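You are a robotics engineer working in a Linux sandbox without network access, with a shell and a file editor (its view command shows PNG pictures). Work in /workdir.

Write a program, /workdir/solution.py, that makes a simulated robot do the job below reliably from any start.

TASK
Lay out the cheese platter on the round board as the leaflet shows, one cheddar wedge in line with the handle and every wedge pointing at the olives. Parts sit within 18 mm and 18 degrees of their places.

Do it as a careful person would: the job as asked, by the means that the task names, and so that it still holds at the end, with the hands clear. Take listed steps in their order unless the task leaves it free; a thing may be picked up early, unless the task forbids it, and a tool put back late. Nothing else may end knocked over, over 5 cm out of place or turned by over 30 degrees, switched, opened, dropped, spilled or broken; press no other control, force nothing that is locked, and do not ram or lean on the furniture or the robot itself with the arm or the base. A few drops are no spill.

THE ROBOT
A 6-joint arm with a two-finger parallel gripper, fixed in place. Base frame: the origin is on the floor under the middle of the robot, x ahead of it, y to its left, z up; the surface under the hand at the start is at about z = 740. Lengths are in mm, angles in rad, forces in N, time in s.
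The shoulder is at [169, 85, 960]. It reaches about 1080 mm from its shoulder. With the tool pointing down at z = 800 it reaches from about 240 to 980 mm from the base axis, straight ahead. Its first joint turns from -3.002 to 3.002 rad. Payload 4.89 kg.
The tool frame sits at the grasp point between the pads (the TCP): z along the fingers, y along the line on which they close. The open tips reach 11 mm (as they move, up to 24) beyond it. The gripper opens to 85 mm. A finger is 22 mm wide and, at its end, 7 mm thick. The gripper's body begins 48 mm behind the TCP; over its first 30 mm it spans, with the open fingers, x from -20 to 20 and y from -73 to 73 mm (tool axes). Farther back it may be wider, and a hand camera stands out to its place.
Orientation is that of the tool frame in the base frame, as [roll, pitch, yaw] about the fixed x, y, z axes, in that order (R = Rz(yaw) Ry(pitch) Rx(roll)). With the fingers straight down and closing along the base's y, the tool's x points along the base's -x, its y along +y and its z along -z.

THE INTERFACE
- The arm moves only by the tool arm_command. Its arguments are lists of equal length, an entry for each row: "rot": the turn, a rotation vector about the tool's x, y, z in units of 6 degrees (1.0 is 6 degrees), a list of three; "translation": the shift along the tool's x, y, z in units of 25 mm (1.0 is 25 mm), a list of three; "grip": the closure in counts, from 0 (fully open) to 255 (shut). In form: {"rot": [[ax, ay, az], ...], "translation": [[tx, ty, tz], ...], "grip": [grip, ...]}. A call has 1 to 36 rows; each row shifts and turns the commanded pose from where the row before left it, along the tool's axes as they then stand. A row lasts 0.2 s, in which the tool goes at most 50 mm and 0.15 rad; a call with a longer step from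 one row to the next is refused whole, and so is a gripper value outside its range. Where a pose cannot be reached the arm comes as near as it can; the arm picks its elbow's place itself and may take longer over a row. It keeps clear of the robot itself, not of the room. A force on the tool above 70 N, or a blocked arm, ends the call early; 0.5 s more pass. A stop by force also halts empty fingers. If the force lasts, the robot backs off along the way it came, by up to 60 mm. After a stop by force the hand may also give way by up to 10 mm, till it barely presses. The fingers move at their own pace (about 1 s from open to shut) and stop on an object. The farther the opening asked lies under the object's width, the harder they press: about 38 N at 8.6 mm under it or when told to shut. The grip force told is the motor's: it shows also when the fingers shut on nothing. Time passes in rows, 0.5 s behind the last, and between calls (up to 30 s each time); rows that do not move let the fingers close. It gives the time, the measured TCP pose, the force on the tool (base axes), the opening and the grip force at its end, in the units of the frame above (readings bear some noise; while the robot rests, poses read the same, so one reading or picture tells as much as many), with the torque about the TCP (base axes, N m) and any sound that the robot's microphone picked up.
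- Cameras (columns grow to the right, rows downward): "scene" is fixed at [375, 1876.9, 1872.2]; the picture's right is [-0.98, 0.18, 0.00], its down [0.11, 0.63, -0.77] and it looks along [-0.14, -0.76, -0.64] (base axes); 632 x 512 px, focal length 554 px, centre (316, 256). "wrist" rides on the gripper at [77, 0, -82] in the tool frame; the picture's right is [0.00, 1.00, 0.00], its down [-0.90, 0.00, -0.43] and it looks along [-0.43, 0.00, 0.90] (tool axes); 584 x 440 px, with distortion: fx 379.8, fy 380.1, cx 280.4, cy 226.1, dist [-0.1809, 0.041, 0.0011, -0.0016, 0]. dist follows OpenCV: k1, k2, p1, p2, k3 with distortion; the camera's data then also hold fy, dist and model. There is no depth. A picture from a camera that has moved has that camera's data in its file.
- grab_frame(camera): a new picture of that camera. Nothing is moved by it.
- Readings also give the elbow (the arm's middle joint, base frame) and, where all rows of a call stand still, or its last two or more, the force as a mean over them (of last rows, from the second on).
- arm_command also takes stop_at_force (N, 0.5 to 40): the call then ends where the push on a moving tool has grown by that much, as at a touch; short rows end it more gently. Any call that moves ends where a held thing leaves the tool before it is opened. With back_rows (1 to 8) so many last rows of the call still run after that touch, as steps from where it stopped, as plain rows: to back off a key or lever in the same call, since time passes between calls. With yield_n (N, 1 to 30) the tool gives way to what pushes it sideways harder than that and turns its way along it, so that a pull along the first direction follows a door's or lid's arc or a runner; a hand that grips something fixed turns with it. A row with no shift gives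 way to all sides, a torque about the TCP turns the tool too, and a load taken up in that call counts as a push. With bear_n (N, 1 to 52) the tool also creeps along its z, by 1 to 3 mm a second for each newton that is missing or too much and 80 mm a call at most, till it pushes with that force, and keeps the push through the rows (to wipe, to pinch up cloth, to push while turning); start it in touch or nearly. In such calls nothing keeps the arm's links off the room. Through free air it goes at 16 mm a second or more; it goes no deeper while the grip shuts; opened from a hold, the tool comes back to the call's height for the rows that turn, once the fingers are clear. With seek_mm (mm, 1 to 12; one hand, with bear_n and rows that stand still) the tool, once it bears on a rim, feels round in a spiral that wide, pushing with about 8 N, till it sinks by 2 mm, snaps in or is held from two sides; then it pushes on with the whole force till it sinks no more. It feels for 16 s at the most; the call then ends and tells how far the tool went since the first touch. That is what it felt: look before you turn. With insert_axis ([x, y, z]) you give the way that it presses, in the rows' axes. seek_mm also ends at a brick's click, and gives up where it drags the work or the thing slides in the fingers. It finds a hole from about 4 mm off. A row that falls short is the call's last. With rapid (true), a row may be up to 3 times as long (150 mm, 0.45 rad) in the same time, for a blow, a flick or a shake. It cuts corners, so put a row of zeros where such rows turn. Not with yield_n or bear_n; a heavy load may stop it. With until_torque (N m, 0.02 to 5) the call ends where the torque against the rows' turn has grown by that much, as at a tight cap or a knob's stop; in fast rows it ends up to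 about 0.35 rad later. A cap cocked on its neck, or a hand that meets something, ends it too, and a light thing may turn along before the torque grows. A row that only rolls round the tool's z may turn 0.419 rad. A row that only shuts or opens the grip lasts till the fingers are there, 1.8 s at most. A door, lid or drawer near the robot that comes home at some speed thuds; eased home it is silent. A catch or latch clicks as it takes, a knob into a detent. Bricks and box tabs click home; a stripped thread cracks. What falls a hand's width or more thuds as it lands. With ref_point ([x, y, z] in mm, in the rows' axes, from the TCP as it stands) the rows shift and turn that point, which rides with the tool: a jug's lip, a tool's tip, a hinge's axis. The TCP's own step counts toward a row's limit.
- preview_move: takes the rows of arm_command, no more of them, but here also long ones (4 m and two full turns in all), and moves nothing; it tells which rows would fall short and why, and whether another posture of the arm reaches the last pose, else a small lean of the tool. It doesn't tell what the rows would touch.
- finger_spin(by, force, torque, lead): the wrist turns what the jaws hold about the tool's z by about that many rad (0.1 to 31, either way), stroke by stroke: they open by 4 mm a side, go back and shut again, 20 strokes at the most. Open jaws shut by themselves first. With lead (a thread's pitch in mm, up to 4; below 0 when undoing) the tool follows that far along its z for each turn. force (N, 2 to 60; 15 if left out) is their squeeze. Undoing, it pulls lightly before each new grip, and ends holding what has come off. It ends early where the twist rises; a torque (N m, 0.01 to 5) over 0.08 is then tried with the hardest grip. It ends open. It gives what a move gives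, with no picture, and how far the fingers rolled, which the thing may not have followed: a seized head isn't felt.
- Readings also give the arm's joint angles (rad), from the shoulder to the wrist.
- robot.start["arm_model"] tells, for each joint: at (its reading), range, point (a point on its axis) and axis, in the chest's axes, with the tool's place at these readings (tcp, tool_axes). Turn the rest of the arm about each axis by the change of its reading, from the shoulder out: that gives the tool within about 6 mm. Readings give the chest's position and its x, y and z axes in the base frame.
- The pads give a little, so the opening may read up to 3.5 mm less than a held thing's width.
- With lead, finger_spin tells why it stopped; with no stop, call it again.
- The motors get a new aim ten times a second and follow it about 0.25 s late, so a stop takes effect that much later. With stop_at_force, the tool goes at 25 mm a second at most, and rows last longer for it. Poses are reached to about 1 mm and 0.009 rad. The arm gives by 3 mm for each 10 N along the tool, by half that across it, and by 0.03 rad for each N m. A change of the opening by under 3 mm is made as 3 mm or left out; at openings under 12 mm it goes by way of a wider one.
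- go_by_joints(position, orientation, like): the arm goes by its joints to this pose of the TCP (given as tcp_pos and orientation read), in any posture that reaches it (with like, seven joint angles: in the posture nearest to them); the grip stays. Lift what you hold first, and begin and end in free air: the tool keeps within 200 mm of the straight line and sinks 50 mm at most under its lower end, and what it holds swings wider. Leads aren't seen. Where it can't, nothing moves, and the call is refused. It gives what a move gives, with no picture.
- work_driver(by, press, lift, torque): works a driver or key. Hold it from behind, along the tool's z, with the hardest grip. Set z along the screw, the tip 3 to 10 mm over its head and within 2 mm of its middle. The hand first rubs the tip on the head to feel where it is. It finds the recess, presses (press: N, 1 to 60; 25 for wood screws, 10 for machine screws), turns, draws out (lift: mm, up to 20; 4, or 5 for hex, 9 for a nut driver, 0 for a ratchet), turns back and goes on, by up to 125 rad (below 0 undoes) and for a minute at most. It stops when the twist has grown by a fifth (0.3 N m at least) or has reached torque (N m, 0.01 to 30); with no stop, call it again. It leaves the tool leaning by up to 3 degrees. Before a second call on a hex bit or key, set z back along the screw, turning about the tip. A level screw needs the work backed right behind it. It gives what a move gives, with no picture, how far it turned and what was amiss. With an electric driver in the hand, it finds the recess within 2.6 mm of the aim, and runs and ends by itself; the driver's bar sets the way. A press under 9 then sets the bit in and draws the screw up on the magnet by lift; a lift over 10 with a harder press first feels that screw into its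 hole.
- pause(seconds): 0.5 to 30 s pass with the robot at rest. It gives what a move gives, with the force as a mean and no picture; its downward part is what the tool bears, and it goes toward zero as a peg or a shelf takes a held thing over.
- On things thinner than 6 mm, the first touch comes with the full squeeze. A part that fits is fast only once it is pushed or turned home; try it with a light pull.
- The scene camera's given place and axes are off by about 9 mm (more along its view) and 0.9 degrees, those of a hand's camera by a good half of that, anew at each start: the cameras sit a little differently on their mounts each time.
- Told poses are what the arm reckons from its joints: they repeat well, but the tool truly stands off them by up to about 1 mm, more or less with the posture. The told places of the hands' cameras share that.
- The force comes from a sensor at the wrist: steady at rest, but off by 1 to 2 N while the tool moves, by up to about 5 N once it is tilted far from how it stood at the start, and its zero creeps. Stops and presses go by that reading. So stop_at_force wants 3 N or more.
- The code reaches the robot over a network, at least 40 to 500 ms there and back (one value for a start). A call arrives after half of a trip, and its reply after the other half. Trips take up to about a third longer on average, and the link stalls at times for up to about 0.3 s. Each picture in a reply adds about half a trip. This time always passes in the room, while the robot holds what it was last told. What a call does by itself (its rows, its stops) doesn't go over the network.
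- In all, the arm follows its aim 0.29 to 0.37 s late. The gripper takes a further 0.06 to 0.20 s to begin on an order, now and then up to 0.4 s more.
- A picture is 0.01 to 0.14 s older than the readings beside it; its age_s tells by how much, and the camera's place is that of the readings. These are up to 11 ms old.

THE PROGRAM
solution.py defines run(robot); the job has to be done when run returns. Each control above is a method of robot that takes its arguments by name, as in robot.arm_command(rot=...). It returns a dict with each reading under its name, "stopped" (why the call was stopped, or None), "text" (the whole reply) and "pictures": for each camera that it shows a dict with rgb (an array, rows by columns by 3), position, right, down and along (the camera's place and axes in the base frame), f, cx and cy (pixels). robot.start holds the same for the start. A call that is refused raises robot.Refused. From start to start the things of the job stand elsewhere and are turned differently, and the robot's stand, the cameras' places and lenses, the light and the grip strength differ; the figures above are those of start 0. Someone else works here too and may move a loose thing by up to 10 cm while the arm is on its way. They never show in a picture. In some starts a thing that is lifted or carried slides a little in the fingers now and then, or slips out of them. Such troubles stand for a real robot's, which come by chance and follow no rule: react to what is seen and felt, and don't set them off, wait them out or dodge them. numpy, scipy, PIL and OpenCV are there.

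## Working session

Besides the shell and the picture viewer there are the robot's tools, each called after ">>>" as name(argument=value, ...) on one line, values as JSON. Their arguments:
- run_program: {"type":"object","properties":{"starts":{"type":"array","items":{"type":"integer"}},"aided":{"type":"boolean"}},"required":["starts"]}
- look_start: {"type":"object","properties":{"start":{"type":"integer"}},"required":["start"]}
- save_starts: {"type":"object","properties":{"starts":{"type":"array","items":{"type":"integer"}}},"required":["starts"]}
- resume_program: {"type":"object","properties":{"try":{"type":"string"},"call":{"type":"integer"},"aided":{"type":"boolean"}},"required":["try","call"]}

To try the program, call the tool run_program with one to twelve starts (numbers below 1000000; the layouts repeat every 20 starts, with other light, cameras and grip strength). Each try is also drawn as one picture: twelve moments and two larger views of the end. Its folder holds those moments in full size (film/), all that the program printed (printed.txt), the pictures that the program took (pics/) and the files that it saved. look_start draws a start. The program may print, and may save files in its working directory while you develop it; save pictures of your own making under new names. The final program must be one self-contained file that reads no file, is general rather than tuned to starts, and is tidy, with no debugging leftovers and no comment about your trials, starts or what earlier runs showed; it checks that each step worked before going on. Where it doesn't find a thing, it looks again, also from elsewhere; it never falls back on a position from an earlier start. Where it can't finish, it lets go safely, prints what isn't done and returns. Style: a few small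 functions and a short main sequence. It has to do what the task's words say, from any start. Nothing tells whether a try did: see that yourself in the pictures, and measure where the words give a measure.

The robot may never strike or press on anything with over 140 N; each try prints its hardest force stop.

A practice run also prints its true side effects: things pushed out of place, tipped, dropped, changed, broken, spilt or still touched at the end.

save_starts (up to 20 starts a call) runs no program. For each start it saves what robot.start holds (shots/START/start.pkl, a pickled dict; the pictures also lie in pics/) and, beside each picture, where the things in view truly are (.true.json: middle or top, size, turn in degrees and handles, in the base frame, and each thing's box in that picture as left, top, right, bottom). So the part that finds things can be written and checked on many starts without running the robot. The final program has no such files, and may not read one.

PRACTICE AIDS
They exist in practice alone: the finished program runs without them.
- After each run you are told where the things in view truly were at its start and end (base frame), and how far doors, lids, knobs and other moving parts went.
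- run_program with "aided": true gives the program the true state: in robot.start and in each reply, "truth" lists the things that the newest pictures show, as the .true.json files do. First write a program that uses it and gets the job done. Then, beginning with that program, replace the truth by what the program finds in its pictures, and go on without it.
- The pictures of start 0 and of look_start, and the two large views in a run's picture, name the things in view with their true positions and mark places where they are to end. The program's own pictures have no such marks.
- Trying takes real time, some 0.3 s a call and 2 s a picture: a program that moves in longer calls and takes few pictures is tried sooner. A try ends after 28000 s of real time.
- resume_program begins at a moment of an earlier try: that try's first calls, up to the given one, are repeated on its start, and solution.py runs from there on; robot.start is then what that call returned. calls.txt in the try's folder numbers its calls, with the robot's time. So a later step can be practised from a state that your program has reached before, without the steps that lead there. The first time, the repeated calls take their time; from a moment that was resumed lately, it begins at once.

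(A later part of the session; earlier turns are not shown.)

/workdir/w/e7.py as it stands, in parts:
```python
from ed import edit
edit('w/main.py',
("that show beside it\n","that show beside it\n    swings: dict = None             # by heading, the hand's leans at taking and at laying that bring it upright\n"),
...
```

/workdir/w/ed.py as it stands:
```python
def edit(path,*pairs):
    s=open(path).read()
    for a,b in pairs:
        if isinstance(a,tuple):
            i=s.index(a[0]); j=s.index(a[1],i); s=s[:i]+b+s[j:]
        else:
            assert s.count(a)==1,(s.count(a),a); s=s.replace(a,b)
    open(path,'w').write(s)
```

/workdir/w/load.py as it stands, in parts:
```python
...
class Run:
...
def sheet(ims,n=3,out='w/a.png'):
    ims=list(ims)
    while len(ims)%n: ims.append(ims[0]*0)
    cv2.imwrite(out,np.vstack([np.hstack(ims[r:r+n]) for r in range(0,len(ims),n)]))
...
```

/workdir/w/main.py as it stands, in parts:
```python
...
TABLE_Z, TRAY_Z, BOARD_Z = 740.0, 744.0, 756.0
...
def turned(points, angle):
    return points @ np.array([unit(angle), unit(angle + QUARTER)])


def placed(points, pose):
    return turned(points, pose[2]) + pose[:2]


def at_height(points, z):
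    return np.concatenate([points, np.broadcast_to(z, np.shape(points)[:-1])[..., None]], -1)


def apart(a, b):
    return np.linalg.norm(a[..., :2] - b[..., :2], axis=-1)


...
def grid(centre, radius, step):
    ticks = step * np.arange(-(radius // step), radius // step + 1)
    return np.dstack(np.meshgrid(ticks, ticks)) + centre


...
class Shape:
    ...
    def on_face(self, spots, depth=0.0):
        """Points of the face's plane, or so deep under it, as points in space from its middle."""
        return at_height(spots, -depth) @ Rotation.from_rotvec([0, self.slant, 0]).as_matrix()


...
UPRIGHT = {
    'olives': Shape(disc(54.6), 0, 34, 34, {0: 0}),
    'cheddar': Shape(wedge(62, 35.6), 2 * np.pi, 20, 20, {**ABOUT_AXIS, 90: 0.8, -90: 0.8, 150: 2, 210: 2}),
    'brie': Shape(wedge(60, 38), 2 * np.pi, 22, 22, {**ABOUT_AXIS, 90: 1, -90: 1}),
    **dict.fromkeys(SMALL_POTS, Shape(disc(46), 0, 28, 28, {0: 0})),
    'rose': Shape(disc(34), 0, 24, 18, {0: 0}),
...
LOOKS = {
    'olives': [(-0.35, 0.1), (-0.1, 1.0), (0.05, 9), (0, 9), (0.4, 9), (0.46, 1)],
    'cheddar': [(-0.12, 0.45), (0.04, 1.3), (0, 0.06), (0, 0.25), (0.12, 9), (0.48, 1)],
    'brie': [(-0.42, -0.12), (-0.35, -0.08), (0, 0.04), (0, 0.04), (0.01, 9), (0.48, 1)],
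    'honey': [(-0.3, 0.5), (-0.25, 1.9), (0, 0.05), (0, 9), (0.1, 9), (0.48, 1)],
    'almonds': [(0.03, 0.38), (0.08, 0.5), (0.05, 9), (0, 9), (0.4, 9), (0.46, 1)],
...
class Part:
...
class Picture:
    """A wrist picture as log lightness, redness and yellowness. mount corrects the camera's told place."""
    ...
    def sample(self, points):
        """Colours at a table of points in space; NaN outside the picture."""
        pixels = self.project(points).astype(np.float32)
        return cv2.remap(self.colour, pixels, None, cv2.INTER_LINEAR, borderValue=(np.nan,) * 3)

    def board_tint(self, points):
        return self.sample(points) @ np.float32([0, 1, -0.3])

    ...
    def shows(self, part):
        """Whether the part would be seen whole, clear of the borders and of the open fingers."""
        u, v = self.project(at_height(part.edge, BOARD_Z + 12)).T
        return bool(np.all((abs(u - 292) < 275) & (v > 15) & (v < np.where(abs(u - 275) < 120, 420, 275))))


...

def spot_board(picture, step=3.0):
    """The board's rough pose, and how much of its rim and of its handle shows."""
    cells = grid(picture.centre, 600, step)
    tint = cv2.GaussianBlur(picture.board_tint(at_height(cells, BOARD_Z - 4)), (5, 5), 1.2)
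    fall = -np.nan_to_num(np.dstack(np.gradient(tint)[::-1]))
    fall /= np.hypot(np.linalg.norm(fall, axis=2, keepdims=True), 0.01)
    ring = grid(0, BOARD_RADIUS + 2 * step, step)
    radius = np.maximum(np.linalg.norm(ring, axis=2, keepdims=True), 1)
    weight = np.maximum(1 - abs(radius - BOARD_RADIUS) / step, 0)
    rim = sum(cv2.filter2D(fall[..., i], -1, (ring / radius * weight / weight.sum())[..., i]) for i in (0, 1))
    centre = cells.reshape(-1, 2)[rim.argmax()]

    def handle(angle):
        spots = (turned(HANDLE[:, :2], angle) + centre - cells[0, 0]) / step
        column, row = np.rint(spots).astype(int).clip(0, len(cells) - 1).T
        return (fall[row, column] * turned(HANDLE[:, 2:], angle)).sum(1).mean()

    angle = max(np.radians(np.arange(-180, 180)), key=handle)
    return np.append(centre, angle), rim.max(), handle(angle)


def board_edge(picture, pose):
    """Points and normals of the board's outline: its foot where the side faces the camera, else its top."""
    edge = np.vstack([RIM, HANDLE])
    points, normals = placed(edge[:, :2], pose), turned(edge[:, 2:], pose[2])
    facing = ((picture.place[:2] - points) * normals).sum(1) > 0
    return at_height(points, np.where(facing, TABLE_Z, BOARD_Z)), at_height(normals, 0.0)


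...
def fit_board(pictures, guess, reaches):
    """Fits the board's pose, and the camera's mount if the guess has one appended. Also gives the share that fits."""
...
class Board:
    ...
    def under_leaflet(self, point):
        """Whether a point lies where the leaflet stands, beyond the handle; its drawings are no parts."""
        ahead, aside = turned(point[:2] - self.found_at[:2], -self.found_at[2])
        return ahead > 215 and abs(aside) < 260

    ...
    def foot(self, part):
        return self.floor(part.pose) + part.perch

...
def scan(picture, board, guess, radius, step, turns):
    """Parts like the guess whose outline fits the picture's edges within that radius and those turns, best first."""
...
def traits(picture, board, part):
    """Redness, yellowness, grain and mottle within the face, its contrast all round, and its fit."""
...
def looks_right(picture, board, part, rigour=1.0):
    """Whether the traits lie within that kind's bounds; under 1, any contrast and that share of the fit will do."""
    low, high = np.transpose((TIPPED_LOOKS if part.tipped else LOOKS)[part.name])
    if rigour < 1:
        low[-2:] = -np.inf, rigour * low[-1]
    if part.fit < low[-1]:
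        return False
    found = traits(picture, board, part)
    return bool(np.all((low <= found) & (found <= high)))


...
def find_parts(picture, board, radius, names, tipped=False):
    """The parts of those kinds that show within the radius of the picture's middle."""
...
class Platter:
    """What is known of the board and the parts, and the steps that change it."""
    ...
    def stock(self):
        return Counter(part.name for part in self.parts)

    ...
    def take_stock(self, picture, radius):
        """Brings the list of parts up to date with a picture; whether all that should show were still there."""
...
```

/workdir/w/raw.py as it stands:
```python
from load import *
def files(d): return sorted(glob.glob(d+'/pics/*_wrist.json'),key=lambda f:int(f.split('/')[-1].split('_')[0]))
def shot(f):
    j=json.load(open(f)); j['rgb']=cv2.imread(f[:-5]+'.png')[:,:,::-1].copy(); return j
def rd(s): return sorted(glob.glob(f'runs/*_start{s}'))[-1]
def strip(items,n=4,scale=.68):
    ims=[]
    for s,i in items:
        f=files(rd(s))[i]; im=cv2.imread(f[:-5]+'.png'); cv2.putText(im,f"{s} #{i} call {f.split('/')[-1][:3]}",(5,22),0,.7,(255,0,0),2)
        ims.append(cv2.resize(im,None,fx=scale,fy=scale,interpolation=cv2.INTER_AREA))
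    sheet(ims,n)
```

View /workdir/w/a.png

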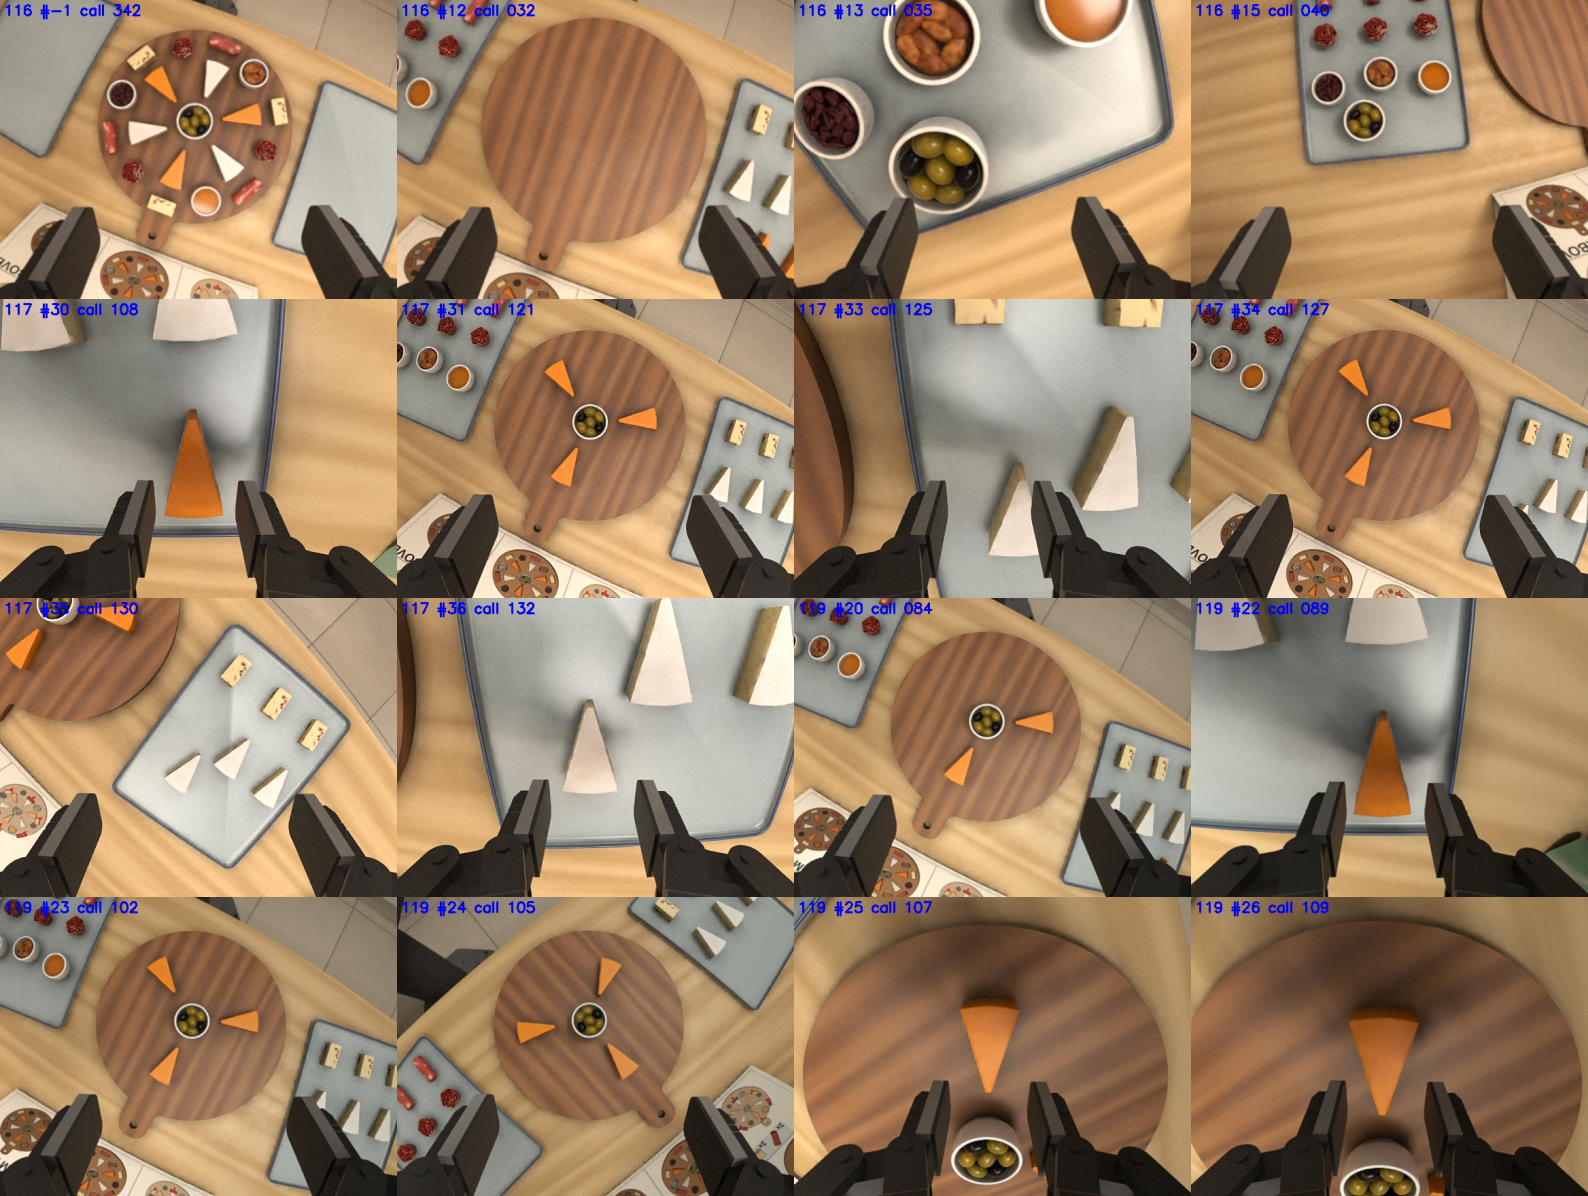

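```bash
cd /workdir && export OMP_NUM_THREADS=1 OPENBLAS_NUM_THREADS=1 && nproc && cat > w/t40.py <<'E'
from raw import *
from multiprocessing import Pool
def calib(d):
    F=files(d); P=[S.Picture(shot(f),np.zeros(6)) for f in F[:14]]
    k=next(i for i in range(2,5) if (lambda r:r[1]>.55 and r[2]>.65)(S.spot_board(P[i])))
    pose,rim,h=S.spot_board(P[k])
    wood=np.nanmedian(P[k].sample(S.at_height(S.grid(pose[:2],110,3),S.BOARD_Z)),(0,1))[1:]
    x,share=S.fit_board(P[k:k+8],np.append(pose,np.zeros(6)),(16,8,3))
    return k,rim,h,x,share,wood
def job(d):
    k,rim,h,x,share,wood=calib(d)
    return f"{d[-3:]} k{k} rim {rim:.2f} h {h:.2f} share {share:.2f} mount {np.round(x[3:]*[1,1,1,57.3,57.3,57.3],1)}"
if __name__=='__main__':
    with Pool(4) as p: print('\n'.join(p.map(job,[rd(s) for s in range(100,120)])))
E
python w/t40.py
```

```text
1
100 k2 rim 0.90 h 0.96 share 0.57 mount [ 0.9 -0.5 -9.7 -0.1  0.2 -0.4]
101 k2 rim 0.92 h 0.97 share 0.58 mount [-4.1  1.8 -2.8  0.5  0.5  0.6]
102 k2 rim 0.91 h 0.96 share 0.58 mount [-4.6 -2.5 -9.2  0.1  0.3  0.4]
103 k2 rim 0.92 h 0.97 share 0.59 mount [ 0.8 -1.9 -6.1 -0.2 -0.  -0.3]
104 k2 rim 0.88 h 0.96 share 0.58 mount [ 2.4 -0.2  3.5 -0.3 -0.2  0. ]
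105 k2 rim 0.92 h 0.96 share 0.59 mount [-2.3  3.6 -5.7 -0.2  0.6 -0.1]
106 k2 rim 0.91 h 0.96 share 0.56 mount [ 3.5  5.  -1.2 -0.3 -0.5 -0.1]
107 k2 rim 0.90 h 0.96 share 0.57 mount [1.8 5.1 3.4 0.3 0.1 0.2]
108 k2 rim 0.79 h 0.95 share 0.58 mount [ 2.   1.5  3.9 -0.   0.   0. ]
109 k2 rim 0.87 h 0.93 share 0.58 mount [ 0.9 -0.1  5.1 -0.2  0.6 -0.1]
110 k2 rim 0.91 h 0.96 share 0.55 mount [ 5.6  4.6 -6.1  0.2 -0.1  0.3]
111 k2 rim 0.91 h 0.96 share 0.58 mount [ 1.8  4.2 -1.4  0.2  0.  -0.5]
112 k2 rim 0.91 h 0.96 share 0.58 mount [-0.5  0.8 -1.9 -0.   0.4 -0.2]
113 k2 rim 0.91 h 0.96 share 0.53 mount [ 0.8  2.7 -0.7 -0.1  0.1 -0.6]
114 k2 rim 0.92 h 0.77 share 0.59 mount [-5.3  2.9 -1.   0.2 -0.3  0. ]
115 k2 rim 0.79 h 0.89 share 0.56 mount [-3.9 -3.5  9.4 -0.2  0.3 -0.2]
116 k2 rim 0.61 h 0.73 share 0.55 mount [-4.   1.7 13.8 -0.2 -0.3  0.2]
117 k2 rim 0.87 h 0.92 share 0.58 mount [-1.4  4.   6.1 -0.1 -0.3 -0.2]
118 k2 rim 0.91 h 0.96 share 0.58 mount [ 2.9 -1.4 -8.1  0.7  0.5 -0.2]
119 k2 rim 0.89 h 0.95 share 0.57 mount [-1.8  3.8  3.   0.1  0.1 -1.1]
```

```bash
cd /workdir && export OMP_NUM_THREADS=1 OPENBLAS_NUM_THREADS=1 && cat > w/t41.py <<'E'
from t40 import *
class Rb:
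    start=dict(gripper_width=85,grip_force=0,orientation=[np.pi,0,np.pi],tcp_pos=[400,0,1100])
for s in sys.argv[1:]:
    d=rd(s); k,rim,h,x,share,wood=calib(d); F=files(d)
    p=S.Platter(Rb()); p.mount=x[3:]; p.board=S.Board(x[:3],x[:3],wood)
    i=k+8
    while 1000<=shot(F[i])['position'][2]<1150:
        pic=S.Picture(shot(F[i]),p.mount); p.take_stock(pic,260)
        print(s,i,'missing',dict(S.STOCK-p.stock),'extra',dict(p.stock-S.STOCK),[(q.name,q.pose.round(0),q.tipped,round(q.fit,2)) for q in p.parts if q.name in p.stock-S.STOCK],flush=True)
        if i==k+9: p.tray_spots=[q.pose for q in p.parts]
        i+=1
E
python w/t41.py 104 106 117
```

```text
104 10 missing {'olives': 1, 'honey': 1, 'almonds': 1, 'cranberries': 1, 'rose': 3, 'bar': 1, 'ham': 3} extra {} []
104 11 missing {'bar': 1} extra {} []
104 12 missing {'bar': 1} extra {} []
104 13 missing {'bar': 1} extra {} []
104 14 missing {'bar': 1} extra {} []
104 15 missing {'bar': 1} extra {} []
104 16 missing {'bar': 1} extra {} []
104 17 missing {} extra {} []
106 10 missing {'olives': 1, 'brie': 1, 'honey': 1, 'almonds': 1, 'cranberries': 1, 'rose': 3, 'ham': 3} extra {} []
106 11 missing {'brie': 1} extra {} []
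106 12 missing {'brie': 1} extra {} []
106 13 missing {'brie': 1} extra {} []
106 14 missing {'brie': 1} extra {} []
106 15 missing {'brie': 1} extra {} []
106 16 missing {'brie': 1} extra {} []
106 17 missing {'brie': 1} extra {} []
106 18 missing {'brie': 1} extra {} []
106 19 missing {'brie': 1} extra {} []
106 20 missing {'brie': 1} extra {} []
106 21 missing {} extra {} []
117 10 missing {'olives': 1, 'honey': 1, 'almonds': 1, 'cranberries': 1, 'rose': 3, 'bar': 1, 'ham': 3} extra {} []
117 11 missing {'bar': 1} extra {} []
117 12 missing {'bar': 1} extra {} []
117 13 missing {'bar': 1} extra {} []
117 14 missing {'bar': 1} extra {} []
117 15 missing {'bar': 1} extra {} []
117 16 missing {'bar': 1} extra {} []
117 17 missing {'bar': 1} extra {} []
117 18 missing {'bar': 1} extra {} []
117 19 missing {} extra {} []
```

```bash
cd /workdir && export OMP_NUM_THREADS=1 OPENBLAS_NUM_THREADS=1 && cat > w/t42.py <<'E'
from t40 import *
ims=[]
for s,name,poses,idx in [(104,'bar',[(803,178,-36),(754,122,-40),(705,66,-32)],[10,13,14,15,16,17]),(117,'bar',[(792,178,-32),(748,119,-36),(704,60,-30)],[10,15,16,17,18,19]),(106,'brie',[(814,104,-43),(761,52,-46),(707,1,-49)],[10,16,17,19,20,21])]:
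    d=rd(s); k,rim,h,x,share,wood=calib(d); F=files(d); b=S.Board(x[:3],x[:3],wood)
    for i in idx:
        pic=S.Picture(shot(F[i]),x[3:])
        for q in poses:
            part=S.Part(name,np.array([q[0],q[1],np.radians(q[2])]))
            if pic.shows(part):
                m=S.scan(pic,b,part,8,.75,np.arange(-9,10,1.5))[:1]
                if m: print(s,i,q,m[0].pose[:2].round(0),S.traits(pic,b,m[0]),'' if S.looks_right(pic,b,m[0]) else 'REJ')
    for i in (idx[0],idx[-1]): ims.append(cv2.imread(F[i][:-5]+'.png'))
print(S.LOOKS['bar'],S.LOOKS['brie']); sheet(ims,2)
E
python w/t42.py
```

```text
104 10 (803, 178, -36) [802. 176.] [-0.185  0.009  0.01   0.024  0.306  0.596] 
104 10 (754, 122, -40) [753. 120.] [-0.179  0.016  0.011  0.025  0.311  0.575] 
104 16 (705, 66, -32) [705.  66.] [-0.183  0.01   0.009  0.027  0.303  0.559] 
104 17 (803, 178, -36) [802. 176.] [-0.185  0.01   0.009  0.024  0.308  0.599] 
104 17 (754, 122, -40) [752. 120.] [-0.179  0.014  0.013  0.022  0.311  0.576] 
104 17 (705, 66, -32) [704.  64.] [-0.169  0.043  0.009  0.024  0.337  0.501] 
117 10 (792, 178, -32) [793. 180.] [-0.26  -0.012  0.011  0.044  0.283  0.58 ] 
117 10 (748, 119, -36) [749. 120.] [-0.224 -0.001  0.011  0.035  0.304  0.554] 
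117 16 (704, 60, -30) [705.  59.] [-0.202 -0.     0.012  0.03   0.289  0.614] 
117 17 (792, 178, -32) [794. 180.] [-0.213 -0.009  0.012  0.032  0.299  0.587] 
117 17 (748, 119, -36) [749. 120.] [-0.196 -0.002  0.011  0.027  0.313  0.558] 
117 19 (792, 178, -32) [794. 180.] [-0.284 -0.007  0.011  0.046  0.271  0.614] 
117 19 (748, 119, -36) [749. 120.] [-0.242 -0.003  0.012  0.045  0.284  0.599] 
117 19 (704, 60, -30) [705.  61.] [-0.198 -0.     0.013  0.033  0.319  0.612] 
106 10 (814, 104, -43) [813. 107.] [-0.313 -0.258  0.004  0.013  0.007  0.562] REJ
106 10 (761, 52, -46) [760.  55.] [-0.263 -0.22   0.005  0.013  0.055  0.629] 
106 10 (707, 1, -49) [707.   4.] [-0.263 -0.219  0.005  0.009  0.064  0.621] 
106 20 (814, 104, -43) [813. 106.] [-0.315 -0.259  0.004  0.012  0.006  0.566] REJ
106 20 (761, 52, -46) [760.  55.] [-0.264 -0.223  0.005  0.013  0.05   0.64 ] 
106 20 (707, 1, -49) [707.   3.] [-0.263 -0.22   0.004  0.009  0.063  0.618] 
106 21 (814, 104, -43) [814. 106.] [-0.336 -0.279  0.003  0.007  0.013  0.599] 
106 21 (761, 52, -46) [760.  55.] [-0.332 -0.277  0.004  0.008  0.012  0.633] 
106 21 (707, 1, -49) [707.   4.] [-0.317 -0.262  0.004  0.01   0.007  0.652] REJ
[(-0.35, -0.04), (-0.14, 0.17), (0, 0.05), (0, 0.12), (0.06, 9), (0.48, 1)] [(-0.42, -0.12), (-0.35, -0.08), (0, 0.04), (0, 0.04), (0.01, 9), (0.48, 1)]
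```

View /workdir/w/a.png

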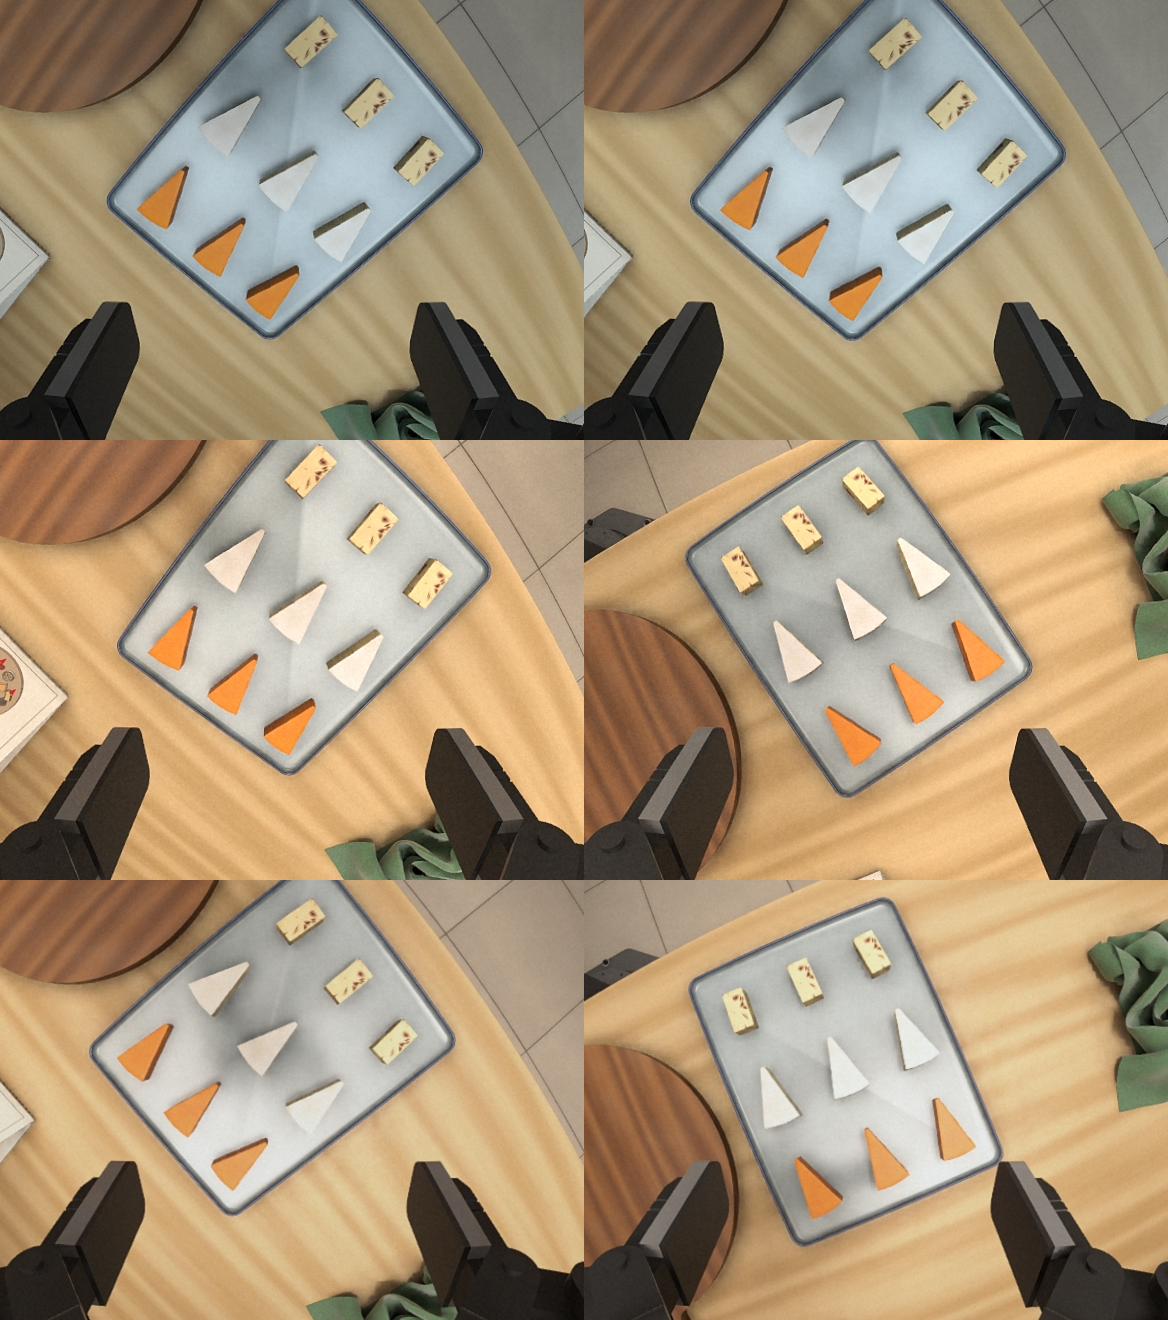

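```bash
cd /workdir && cat w/ev.py; for d in runs/*; do if [ -f $d/log.pkl ] && [ -d $d/pics ]; then n=$(ls $d/pics | grep -c wrist.png); [ $n -gt 30 ] && echo -n "$(basename $d):$n "; fi; done; echo; df -h /workdir | tail -1; ls shots | wc -l
```

```text
"""traits and measure errors of true parts in logged pictures"""
from load import *
from multiprocessing import Pool
cv2.setNumThreads(1)
NAME={'olive':'olives','cheddar':'cheddar','brie':'brie','bar':'bar','ham':'ham','honey':'honey','almond':'almonds','rose':'rose','cranberry pot':'cranberries'}
def truths(e):
    out=[]
    for t in e['truth'] or []:
        k=[v for n,v in NAME.items() if n in t['name']]
        if k and t['tilt']<5 and (abs(t['foot_top_z'][0]-744)<1.5 or abs(t['foot_top_z'][0]-756)<1.5):
            out.append(S.Part(k[0],np.array([*t['centre'][:2],np.radians(t['yaw']+(90 if k[0] in('bar','ham') else 0))])))
    return out
def job(a):
    d,n=a; r=RUNS[d]; p,b,e=r.pic(n); rows=[]
    if b is None: return rows
    T=truths(e)+[S.Part(nm,ps) for nm,ps,tp in e['parts'] if not tp and nm=='cranberries' and e['tag']!='pick']
    if e['truth']:
        t=e['truth'][0]; h=np.radians(t['yaw']+90); off=b.pose[:2]-(np.array(t['centre'][:2])-28.5*S.unit(h))
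        for q in T:
            if q.name!='cranberries': q.pose[:2]+=off
    for t in T:
        k=t.shape; u,v=p.project(S.at_height(t.edge,b.floor(t.pose)+k.seen_at)).T
        near=np.hypot(*(t.pose[:2]-e['hand'][0][:2]))<15 and e['tag'] in('approach','pick')
        if not near and not(u.min()>12 and u.max()<572 and v.min()>12 and v.max()<275): continue
        if e['tag'] in('approach','pick') and not near: continue
        c=S.scan(p,b,t,7,.75,np.arange(-9,10,1.5))[:1]; q=c[0] if c else t
        rows.append(dict(d=d,n=n,tag=e['tag'],k=t.name,fit=q.fit,err=q.pose-t.pose,tr=S.traits(p,b,q),ok=S.measure(p,b,t) is not None,strict=S.looks_right(p,b,q),on=b.floor(t.pose)==756,heading=e['hand'][1]))
    return rows
if __name__=='__main__':
    import os; exec(os.environ.get('X',''))
    every=int(sys.argv[1]); RUNS={d:Run(d) for d in sys.argv[2:]}
    J=[(d,n) for d,r in RUNS.items() for n in range(1,len(r.log)+1) if r.log[n-1]['tag'] in('approach','pick') or r.log[n-1]['tag']=='survey' and n<30 or n%every==0]
    rows=sum(Pool(2).map(job,J,4),[]); pickle.dump(rows,open('w/rows.pkl','wb'))
    np.set_printoptions(precision=2,suppress=True,linewidth=200)
    for k in S.UPRIGHT:
        for tags in(('survey','check_board'),('approach',),('pick',)):
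            R=[r for r in rows if r['k']==k and r['tag'] in tags]
            if not R: continue
            g=lambda s:np.array([r[s] for r in R]); tr=g('tr')
            print(f"{k[:7]:7} {tags[0][:4]} n{len(R):3} ok{g('ok').mean():.2f} str{g('strict').mean():.2f} fit",np.percentile(g('fit'),[0,5,50]),'err',np.percentile(np.hypot(*g('err')[:,:2].T),[50,100]).round(1),np.degrees(abs(g('err')[:,2]).max()).round(),' '.join(f"{a:.2f}..{b:.2f}" for a,b in zip(np.nanmin(tr,0),np.nanmax(tr,0))))
024_start24:82 027_start29:39 028_start23:36 028_start24:33 028_start29:33 028_start31:33 028_start34:34 028_start40:53 029_start24:72 029_start29:69 029_start31:73 029_start34:75 029_start41:71 029_start42:69 031_start43:79 031_start45:69 031_start46:73 031_start47:77 031_start48:70 031_start50:73 031_start52:69 031_start53:69 031_start55:96 031_start56:121 041_start56:70 041_start57:70 041_start58:80 041_start61:70 041_start64:81 041_start71:69 
/dev/vda        252G  3.2G   78G   4% /
20
```

```bash
cd /workdir && export OMP_NUM_THREADS=1 OPENBLAS_NUM_THREADS=1 && cat > w/t43.py <<'E'
from ev import *
S.LOOKS['brie'][4]=(0,9); S.LOOKS['brie'][5]=(0.36,1)
rows=[]
for d in sorted(glob.glob('runs/029_*')+glob.glob('runs/031_*')+glob.glob('runs/041_*')):
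    try: r=Run(d)
    except Exception: continue
    if len(r.files)<len(r.log) or not r.log[0]['truth']: continue
    for n,e in enumerate(r.log,1):
        if not(e['tag']=='survey' or e['tag']=='check_board' and n%4==0): continue
        p,b,e=r.pic(n)
        allb=[np.array(t['centre'][:2]) for ee in r.log[max(n-3,0):n+2] for t in ee['truth'] if 'brie' in t['name']]
        for q in S.find_parts(p,b,380,['brie']):
            if b.under_leaflet(q.pose): continue
            true=min([S.apart(q.pose,c) for c in allb],default=99)<10
            rows.append((d,n,true,q.pose,S.traits(p,b,q),min([S.apart(q.pose,c) for c in allb],default=99)))
pickle.dump(rows,open('w/brie_rows.pkl','wb'))
T=np.array([r[4] for r in rows if r[2]]); print(len(T),'true; contrast pct',np.percentile(T[:,4],[0,1,5,25]),'fit',np.percentile(T[:,5],[0,1,5,25]))
print('low contrast true',T[T[:,4]<0.02][:,4:].round(3).tolist())
F=sorted([r for r in rows if not r[2]],key=lambda r:-r[4][5]); print(len(F),'false')
for r in F[:25]: print(r[0][5:],r[1],r[3][:2].round(),r[4],round(r[5]))
E
timeout 570 python w/t43.py
```

```text
355 true; contrast pct [0.014 0.018 0.049 0.096] fit [0.52  0.537 0.56  0.583]
low contrast true [[0.017999999225139618, 0.5289999842643738], [0.014000000432133675, 0.6190000176429749], [0.017000000923871994, 0.5809999704360962], [0.017999999225139618, 0.6190000176429749], [0.01600000075995922, 0.6019999980926514]]
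1591 false
029_start41 40 [ 489. -198.] [-0.341 -0.242  0.004  0.005  0.004  0.491] 169
029_start41 28 [ 489. -199.] [-0.34  -0.241  0.004  0.006  0.005  0.478] 283
041_start57 36 [667.  70.] [-0.362 -0.287  0.003  0.005  0.011  0.477] 228
041_start71 44 [675.   2.] [-0.361 -0.28   0.004  0.004  0.005  0.477] 235
031_start52 20 [ 511. -247.] [-0.333 -0.23   0.004  0.005  0.004  0.475] 481
031_start52 44 [755. 146.] [-0.344 -0.252  0.003  0.003  0.003  0.474] 240
041_start61 20 [ 491. -197.] [-0.337 -0.269  0.003  0.004  0.003  0.474] 444
041_start61 32 [858. -11.] [-0.339 -0.277  0.003  0.005  0.003  0.47 ] 134
031_start43 19 [ 314. -324.] [-0.27  -0.218  0.026  0.025  0.051  0.469] 688
041_start58 40 [737. 160.] [-0.37  -0.282  0.005  0.005  0.003  0.465] 160
031_start53 44 [638. 127.] [-0.368 -0.28   0.004  0.005  0.009  0.463] 251
041_start57 36 [ 417. -282.] [-0.357 -0.274  0.005  0.006  0.005  0.462] 176
031_start52 32 [ 509. -245.] [-0.331 -0.232  0.005  0.006  0.005  0.461] 162
031_start52 20 [ 546. -278.] [-0.331 -0.227  0.009  0.027  0.003  0.46 ] 478
041_start64 15 [ 365. -108.] [-0.259 -0.217  0.019  0.019  0.018  0.458] 427
029_start41 20 [ 487. -196.] [-0.34  -0.242  0.005  0.005  0.004  0.458] 446
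041_start57 24 [665.  67.] [-0.362 -0.286  0.004  0.004  0.007  0.457] 131
041_start61 32 [ 491. -197.] [-0.336 -0.268  0.004  0.004  0.003  0.456] 168
029_start41 11 [ 403. -205.] [-0.354 -0.254  0.004  0.006  0.003  0.454] 520
031_start56 40 [628.  39.] [-0.363 -0.275  0.007  0.009  0.013  0.452] 205
041_start71 32 [ 392. -367.] [-0.352 -0.267  0.006  0.006  0.003  0.452] 199
029_start31 44 [674.  -4.] [-0.365 -0.283  0.003  0.006  0.005  0.452] 232
031_start43 10 [1091.   18.] [-0.331 -0.253  0.005  0.008  0.012  0.452] 131
029_start41 28 [736. 170.] [-0.351 -0.258  0.003  0.004  0.003  0.451] 135
031_start43 21 [674. 187.] [-0.271 -0.206  0.016  0.013  0.008  0.45 ] 294
```

```bash
cd /workdir && export OMP_NUM_THREADS=1 OPENBLAS_NUM_THREADS=1 && cat > w/t44.py <<'E'
from ev import *
import t40,raw
def alt(picture,board,part):
    shape=part.shape; points,normals=shape.face
    def colours(spots,height):
        spots=shape.on_face(spots)
        return picture.sample(S.at_height(S.placed(spots[...,:2],part.pose),board.foot(part)+height+spots[...,2]))
    inside=colours(np.linspace(0.1,0.7,7)[:,None,None]*points,shape.seen_at); m=np.median(inside,(0,1))
    facing=S.turned(normals,part.pose[2])@(picture.place[:2]-part.pose[:2])>0
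    out=colours((points+3.5*normals)[None],np.where(facing,0,shape.height))[0]
    return [np.percentile(np.linalg.norm((out-m)*[w,1,1],axis=1),pc) for w,pc in((0,15),(.2,15),(.5,15),(1,15),(0,50),(1,50))]
rows=pickle.load(open('w/brie_rows.pkl','rb')); R={}
out=[]
for d,n,true,pose,tr,dist in rows:
    if true and tr[4]>0.05 or not true and tr[5]<0.44: continue
    if d not in R: R[d]=Run(d)
    p,b,e=R[d].pic(n); out.append((true,tr[5],*alt(p,b,S.Part('brie',pose))))
d=raw.rd(106); k,rim,h,x,share,wood=t40.calib(d); F=raw.files(d); b=S.Board(x[:3],x[:3],wood)
for i in(10,20,21):
    pic=S.Picture(raw.shot(F[i]),x[3:])
    for q in [(814,104,-43),(761,52,-46),(707,1,-49)]:
        m=S.scan(pic,b,S.Part('brie',np.array([q[0],q[1],np.radians(q[2])])),8,.75,np.arange(-9,10,1.5))[0]
        out.append((True,m.fit,*alt(pic,b,m)))
o=np.array(out,float); T=o[o[:,0]==1]; Fa=o[o[:,0]==0]
print('true',len(T)); print(T[np.argsort(T[:,2])][:14,1:]); print('false',len(Fa)); print(Fa[np.argsort(-Fa[:,1])][:14,1:]); print(np.percentile(Fa[:,1:],[50,90,100],axis=0))
E
timeout 570 python w/t44.py
```

```text
true 28
[[0.566 0.006 0.023 0.033 0.055 0.013 0.116]
 [0.652 0.007 0.046 0.112 0.224 0.01  0.255]
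 [0.562 0.007 0.023 0.032 0.052 0.014 0.119]
 [0.633 0.012 0.032 0.073 0.144 0.016 0.212]
 [0.599 0.013 0.035 0.082 0.161 0.019 0.203]
 [0.619 0.014 0.032 0.064 0.122 0.018 0.141]
 [0.602 0.016 0.081 0.177 0.342 0.029 0.388]
 [0.581 0.017 0.034 0.051 0.082 0.028 0.156]
 [0.619 0.018 0.067 0.148 0.29  0.028 0.422]
 [0.529 0.018 0.029 0.044 0.075 0.024 0.105]
 [0.52  0.022 0.029 0.038 0.062 0.027 0.084]
 [0.6   0.025 0.029 0.041 0.07  0.03  0.147]
 [0.644 0.027 0.071 0.151 0.292 0.032 0.365]
 [0.602 0.03  0.04  0.061 0.106 0.034 0.124]]
false 49
[[0.491 0.004 0.015 0.036 0.072 0.01  0.211]
 [0.478 0.005 0.015 0.035 0.069 0.009 0.255]
 [0.477 0.011 0.028 0.06  0.119 0.051 0.515]
 [0.477 0.005 0.01  0.024 0.049 0.06  0.454]
 [0.475 0.004 0.013 0.028 0.055 0.01  0.153]
 [0.474 0.003 0.012 0.03  0.059 0.079 0.416]
 [0.474 0.003 0.015 0.036 0.072 0.009 0.214]
 [0.47  0.003 0.006 0.014 0.028 0.248 0.362]
 [0.469 0.051 0.08  0.159 0.301 0.098 0.8  ]
 [0.465 0.003 0.008 0.019 0.037 0.068 0.53 ]
 [0.463 0.009 0.031 0.074 0.135 0.063 0.587]
 [0.462 0.005 0.012 0.026 0.051 0.011 0.191]
 [0.461 0.005 0.013 0.026 0.049 0.009 0.119]
 [0.46  0.003 0.018 0.043 0.086 0.01  0.281]]
[[0.45  0.004 0.013 0.028 0.055 0.046 0.331]
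 [0.474 0.011 0.029 0.066 0.129 0.078 0.542]
 [0.491 0.051 0.08  0.159 0.301 0.286 0.8  ]]
```

```bash
cd /workdir && export OMP_NUM_THREADS=1 OPENBLAS_NUM_THREADS=1 && cp w/main.py w/main_v5.py && python - <<'E'
import sys; sys.path.insert(0,'w')
from ed import edit
edit('w/main.py',
("""    if rigour < 1:
        low[-2:] = -np.inf, rigour * low[-1]
""","""    if rigour < 1 or (part.shape is UPRIGHT['brie'] and part.fit > 0.53):       # its white merges with a glaring tray
        low[-2:] = -np.inf, rigour * low[-1]
"""),
('''def spot_board(picture, step=3.0):
    """The board's rough pose, and how much of its rim and of its handle shows."""
    cells = grid(picture.centre, 600, step)
    tint = cv2.GaussianBlur(picture.board_tint(at_height(cells, BOARD_Z - 4)), (5, 5), 1.2)
''','''def board_in_plane(picture, z, step=3.0):
    """The board's rough pose if it lies at that height, and how much of its rim and of its handle shows."""
    cells = grid(picture.centre, 600, step)
    tint = cv2.GaussianBlur(picture.board_tint(at_height(cells, z)), (5, 5), 1.2)
'''),
('''def board_edge(picture, pose):''','''def spot_board(picture):
    """The best of several heights, as the camera may sit nearer or farther than told."""
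    return max((board_in_plane(picture, BOARD_Z + off) for off in (-16, -4, 8, 20)), key=lambda found: found[1])


def board_edge(picture, pose):'''))
E
cat > w/t45.py <<'E'
from raw import *
from scipy.spatial.transform import Rotation
import time
rng=np.random.default_rng(0)
def skew(j,m):
    A=np.array([j['right'],j['down'],j['along']]); j=dict(j); j['position']=np.array(j['position'])-m[:3]@A
    j['right'],j['down'],j['along']=Rotation.from_rotvec(m[3:]).as_matrix()@A; return j
for s in (116,115,100,108,114,106):
    J=[shot(f) for f in files(rd(s))[1:10]]; ref=None
    for trial,dz in enumerate((None,24,-24,18,-18)):
        m=np.zeros(6) if dz is None else np.array([*(rng.choice([-13,13],2)-ref[3:5]),dz-ref[5],*np.radians(rng.choice([-1.1,1.1],3))])
        P=[S.Picture(skew(j,m),np.zeros(6)) for j in J]; t=time.time()
        r0=S.spot_board(P[0])[1]; pose,rim,h=S.spot_board(P[1]); t=time.time()-t
        x,share=S.fit_board(P[1:9],np.append(pose,np.zeros(6)),(16,8,3))
        if ref is None: ref=x
        print(s,dz,f'sweep {r0:.2f} rim {rim:.2f} h {h:.2f} share {share:.2f} t {t:.1f}','dpose',np.round((x-ref)[:3]*[1,1,57.3],1),'mount',np.round(x[3:]*[1,1,1,57.3,57.3,57.3],1),flush=True)
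E
timeout 570 python w/t45.py
```

```text
116 None sweep 0.90 rim 0.91 h 0.96 share 0.55 t 0.3 dpose [0. 0. 0.] mount [-3.9  1.7 13.8 -0.2 -0.3  0.2]
116 24 sweep 0.90 rim 0.91 h 0.96 share 0.55 t 0.3 dpose [-0. -0.  0.] mount [12.7 12.3 24.5  0.9 -1.4 -0.9]
116 -24 sweep 0.90 rim 0.90 h 0.97 share 0.54 t 0.3 dpose [-0. -0.  0.] mount [-12.3 -13.7 -24.   -1.3  -1.4   1.4]
116 18 sweep 0.90 rim 0.92 h 0.97 share 0.55 t 0.3 dpose [-0. -0.  0.] mount [13.1 12.9 18.   0.9  0.8  1.3]
116 -18 sweep 0.90 rim 0.92 h 0.97 share 0.55 t 0.3 dpose [-0. -0.  0.] mount [ 12.4  13.7 -18.    0.9   0.8   1.3]
115 None sweep 0.91 rim 0.91 h 0.96 share 0.56 t 0.3 dpose [0. 0. 0.] mount [-3.9 -3.5  9.4 -0.2  0.3 -0.2]
115 24 sweep 0.90 rim 0.91 h 0.96 share 0.57 t 0.3 dpose [0. 0. 0.] mount [-13.2  12.8  24.    0.9  -0.8  -1.3]
115 -24 sweep 0.77 rim 0.90 h 0.95 share 0.20 t 0.3 dpose [ -5.8 -12.9   0.2] mount [ -1.6  11.3 -24.3  -1.1   1.4   0.9]
115 18 sweep 0.90 rim 0.91 h 0.96 share 0.56 t 0.3 dpose [ 0. -0. -0.] mount [ 13.1 -12.9  18.   -1.3   1.4  -1.3]
115 -18 sweep 0.90 rim 0.91 h 0.96 share 0.56 t 0.3 dpose [-0.  0.  0.] mount [ 13.1 -13.5 -17.5  -1.3  -0.8  -1.3]
100 None sweep 0.91 rim 0.90 h 0.96 share 0.57 t 0.3 dpose [0. 0. 0.] mount [ 0.9 -0.5 -9.7 -0.1  0.2 -0.4]
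100 24 sweep 0.91 rim 0.90 h 0.96 share 0.58 t 0.3 dpose [ 0.  0. -0.] mount [-13.7 -12.3  24.   -1.2  -0.9  -1.5]
100 -24 sweep 0.91 rim 0.88 h 0.96 share 0.57 t 0.3 dpose [ 0.  0. -0.] mount [ 13.2  13.7 -23.5   1.   -0.9   0.7]
100 18 sweep 0.91 rim 0.92 h 0.97 share 0.58 t 0.3 dpose [ 0.  0. -0.] mount [ 13.6 -12.4  18.   -1.2   1.3   0.7]
100 -18 sweep 0.90 rim 0.91 h 0.97 share 0.34 t 0.3 dpose [ 0.2 -0.3 -0. ] mount [ 12.6 -12.3 -18.3   1.    1.3   0.7]
108 None sweep 0.32 rim 0.79 h 0.95 share 0.58 t 0.3 dpose [0. 0. 0.] mount [ 2.   1.5  3.9 -0.   0.   0. ]
108 24 sweep 0.32 rim 0.79 h 0.95 share 0.58 t 0.3 dpose [-0. -0. -0.] mount [12.3 12.7 24.5  1.1 -1.1  1.1]
108 -24 sweep 0.30 rim 0.74 h 0.95 share 0.58 t 0.3 dpose [-0. -0.  0.] mount [-13.7  13.2 -23.5   1.1   1.1   1.1]
108 18 sweep 0.32 rim 0.78 h 0.95 share 0.58 t 0.3 dpose [-0. -0.  0.] mount [-13.1 -13.   18.   -1.1  -1.1   1.1]
108 -18 sweep 0.32 rim 0.79 h 0.93 share 0.58 t 0.3 dpose [-0. -0. -0.] mount [ 12.4 -12.9 -18.5   1.1   1.1  -1.1]
114 None sweep 0.91 rim 0.92 h 0.77 share 0.59 t 0.3 dpose [0. 0. 0.] mount [-5.3  2.9 -1.   0.2 -0.3  0. ]
114 24 sweep 0.92 rim 0.91 h 0.78 share 0.59 t 0.3 dpose [0. 0. 0.] mount [12.3 13.7 24.  -0.9 -1.4  1.1]
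114 -24 sweep 0.78 rim 0.90 h 0.69 share 0.59 t 0.3 dpose [ 0. -0.  0.] mount [ 12.8  12.4 -24.5  -0.9   0.8  -1.1]
114 18 sweep 0.91 rim 0.92 h 0.74 share 0.59 t 0.3 dpose [0. 0. 0.] mount [-13.6  13.1  17.5  -0.9  -1.4   1.1]
114 -18 sweep 0.92 rim 0.92 h 0.72 share 0.59 t 0.3 dpose [ 0.  0. -0.] mount [ 13.6 -13.1 -17.5  -0.9  -1.4   1.1]
106 None sweep 0.90 rim 0.91 h 0.96 share 0.56 t 0.3 dpose [0. 0. 0.] mount [ 3.5  5.  -1.2 -0.3 -0.5 -0.1]
106 24 sweep 0.90 rim 0.89 h 0.96 share 0.55 t 0.3 dpose [-0.  0.  0.] mount [-13.7  13.3  23.5  -1.4  -1.6   1. ]
106 -24 sweep 0.89 rim 0.90 h 0.93 share 0.56 t 0.3 dpose [-0.  0.  0.] mount [ 12.3 -13.7 -24.   -1.4   0.6  -1.2]
106 18 sweep 0.90 rim 0.91 h 0.96 share 0.56 t 0.3 dpose [-0. -0. -0.] mount [ 12.9 -13.1  18.    0.8  -1.6   1. ]
106 -18 sweep 0.87 rim 0.91 h 0.96 share 0.56 t 0.3 dpose [-0.  0. -0.] mount [ 12.9  12.5 -18.5  -1.4   0.6  -1.2]
```

```bash
cd /workdir && export OMP_NUM_THREADS=1 OPENBLAS_NUM_THREADS=1 && sed -i 's/(16,8,3)/(16,16,8,5,3)/' w/t45.py && timeout 280 python w/t45.py | awk '{print $1,$2,$9,$10,$13,$14,$15,$16,$17}' | paste - - - - - ; cat > w/t46.py <<'E'
from t40 import *
class Rb:
    start=dict(gripper_width=85,grip_force=0,orientation=[np.pi,0,np.pi],tcp_pos=[400,0,1100])
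D=[]
for s in range(100,120):
    d=rd(s); k,rim,h,x,share,wood=calib(d); F=files(d)
    p=S.Platter(Rb()); p.mount=x[3:]; p.board=S.Board(x[:3],x[:3],wood); i=k+8
    while sum(p.stock.values())<19: p.take_stock(S.Picture(shot(F[i]),p.mount),260); i+=1
    j=shot(F[i]); j.pop('rgb'); D.append((s,x,[(q.name,q.pose) for q in p.parts],j))
pickle.dump(D,open('w/trays.pkl','wb'))
E
timeout 290 python w/t46.py
```

```text
116 None share 0.54 dpose [0. 0. 0.] mount	116 24 share 0.54 dpose [ 0. 0. -0.]	116 -24 share 0.54 dpose [0. 0. 0.] mount	116 18 share 0.55 dpose [ 0. 0. -0.]	116 -18 share 0.55 dpose [ 0. 0. -0.]
115 None share 0.56 dpose [0. 0. 0.] mount	115 24 share 0.56 dpose [-0. 0. -0.] mount	115 -24 share 0.17 dpose [-35.8 -27.3 -0. ]	115 18 share 0.56 dpose [ 0. -0. -0.]	115 -18 share 0.56 dpose [-0. -0. -0.] mount
100 None share 0.57 dpose [0. 0. 0.] mount	100 24 share 0.58 dpose [ 0. -0. -0.]	100 -24 share 0.57 dpose [ 0. -0. -0.]	100 18 share 0.58 dpose [ 0. -0. -0.]	100 -18 share 0.57 dpose [-0. 0. 0.] mount
108 None share 0.58 dpose [0. 0. 0.] mount	108 24 share 0.58 dpose [-0. -0. -0.] mount	108 -24 share 0.58 dpose [-0. -0. 0.] mount	108 18 share 0.57 dpose [ 0. -0. 0.]	108 -18 share 0.58 dpose [-0. -0. -0.] mount
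114 None share 0.59 dpose [0. 0. 0.] mount	114 24 share 0.59 dpose [0. 0. 0.] mount	114 -24 share 0.59 dpose [ 0. -0. -0.]	114 18 share 0.59 dpose [ 0. 0. -0.]	114 -18 share 0.59 dpose [0. 0. 0.] mount
106 None share 0.56 dpose [0. 0. 0.] mount	106 24 share 0.56 dpose [-0. -0. 0.] mount	106 -24 share 0.56 dpose [-0. 0. -0.] mount	106 18 share 0.56 dpose [ 0. -0. 0.]	106 -18 share 0.56 dpose [ 0. -0. 0.]
```

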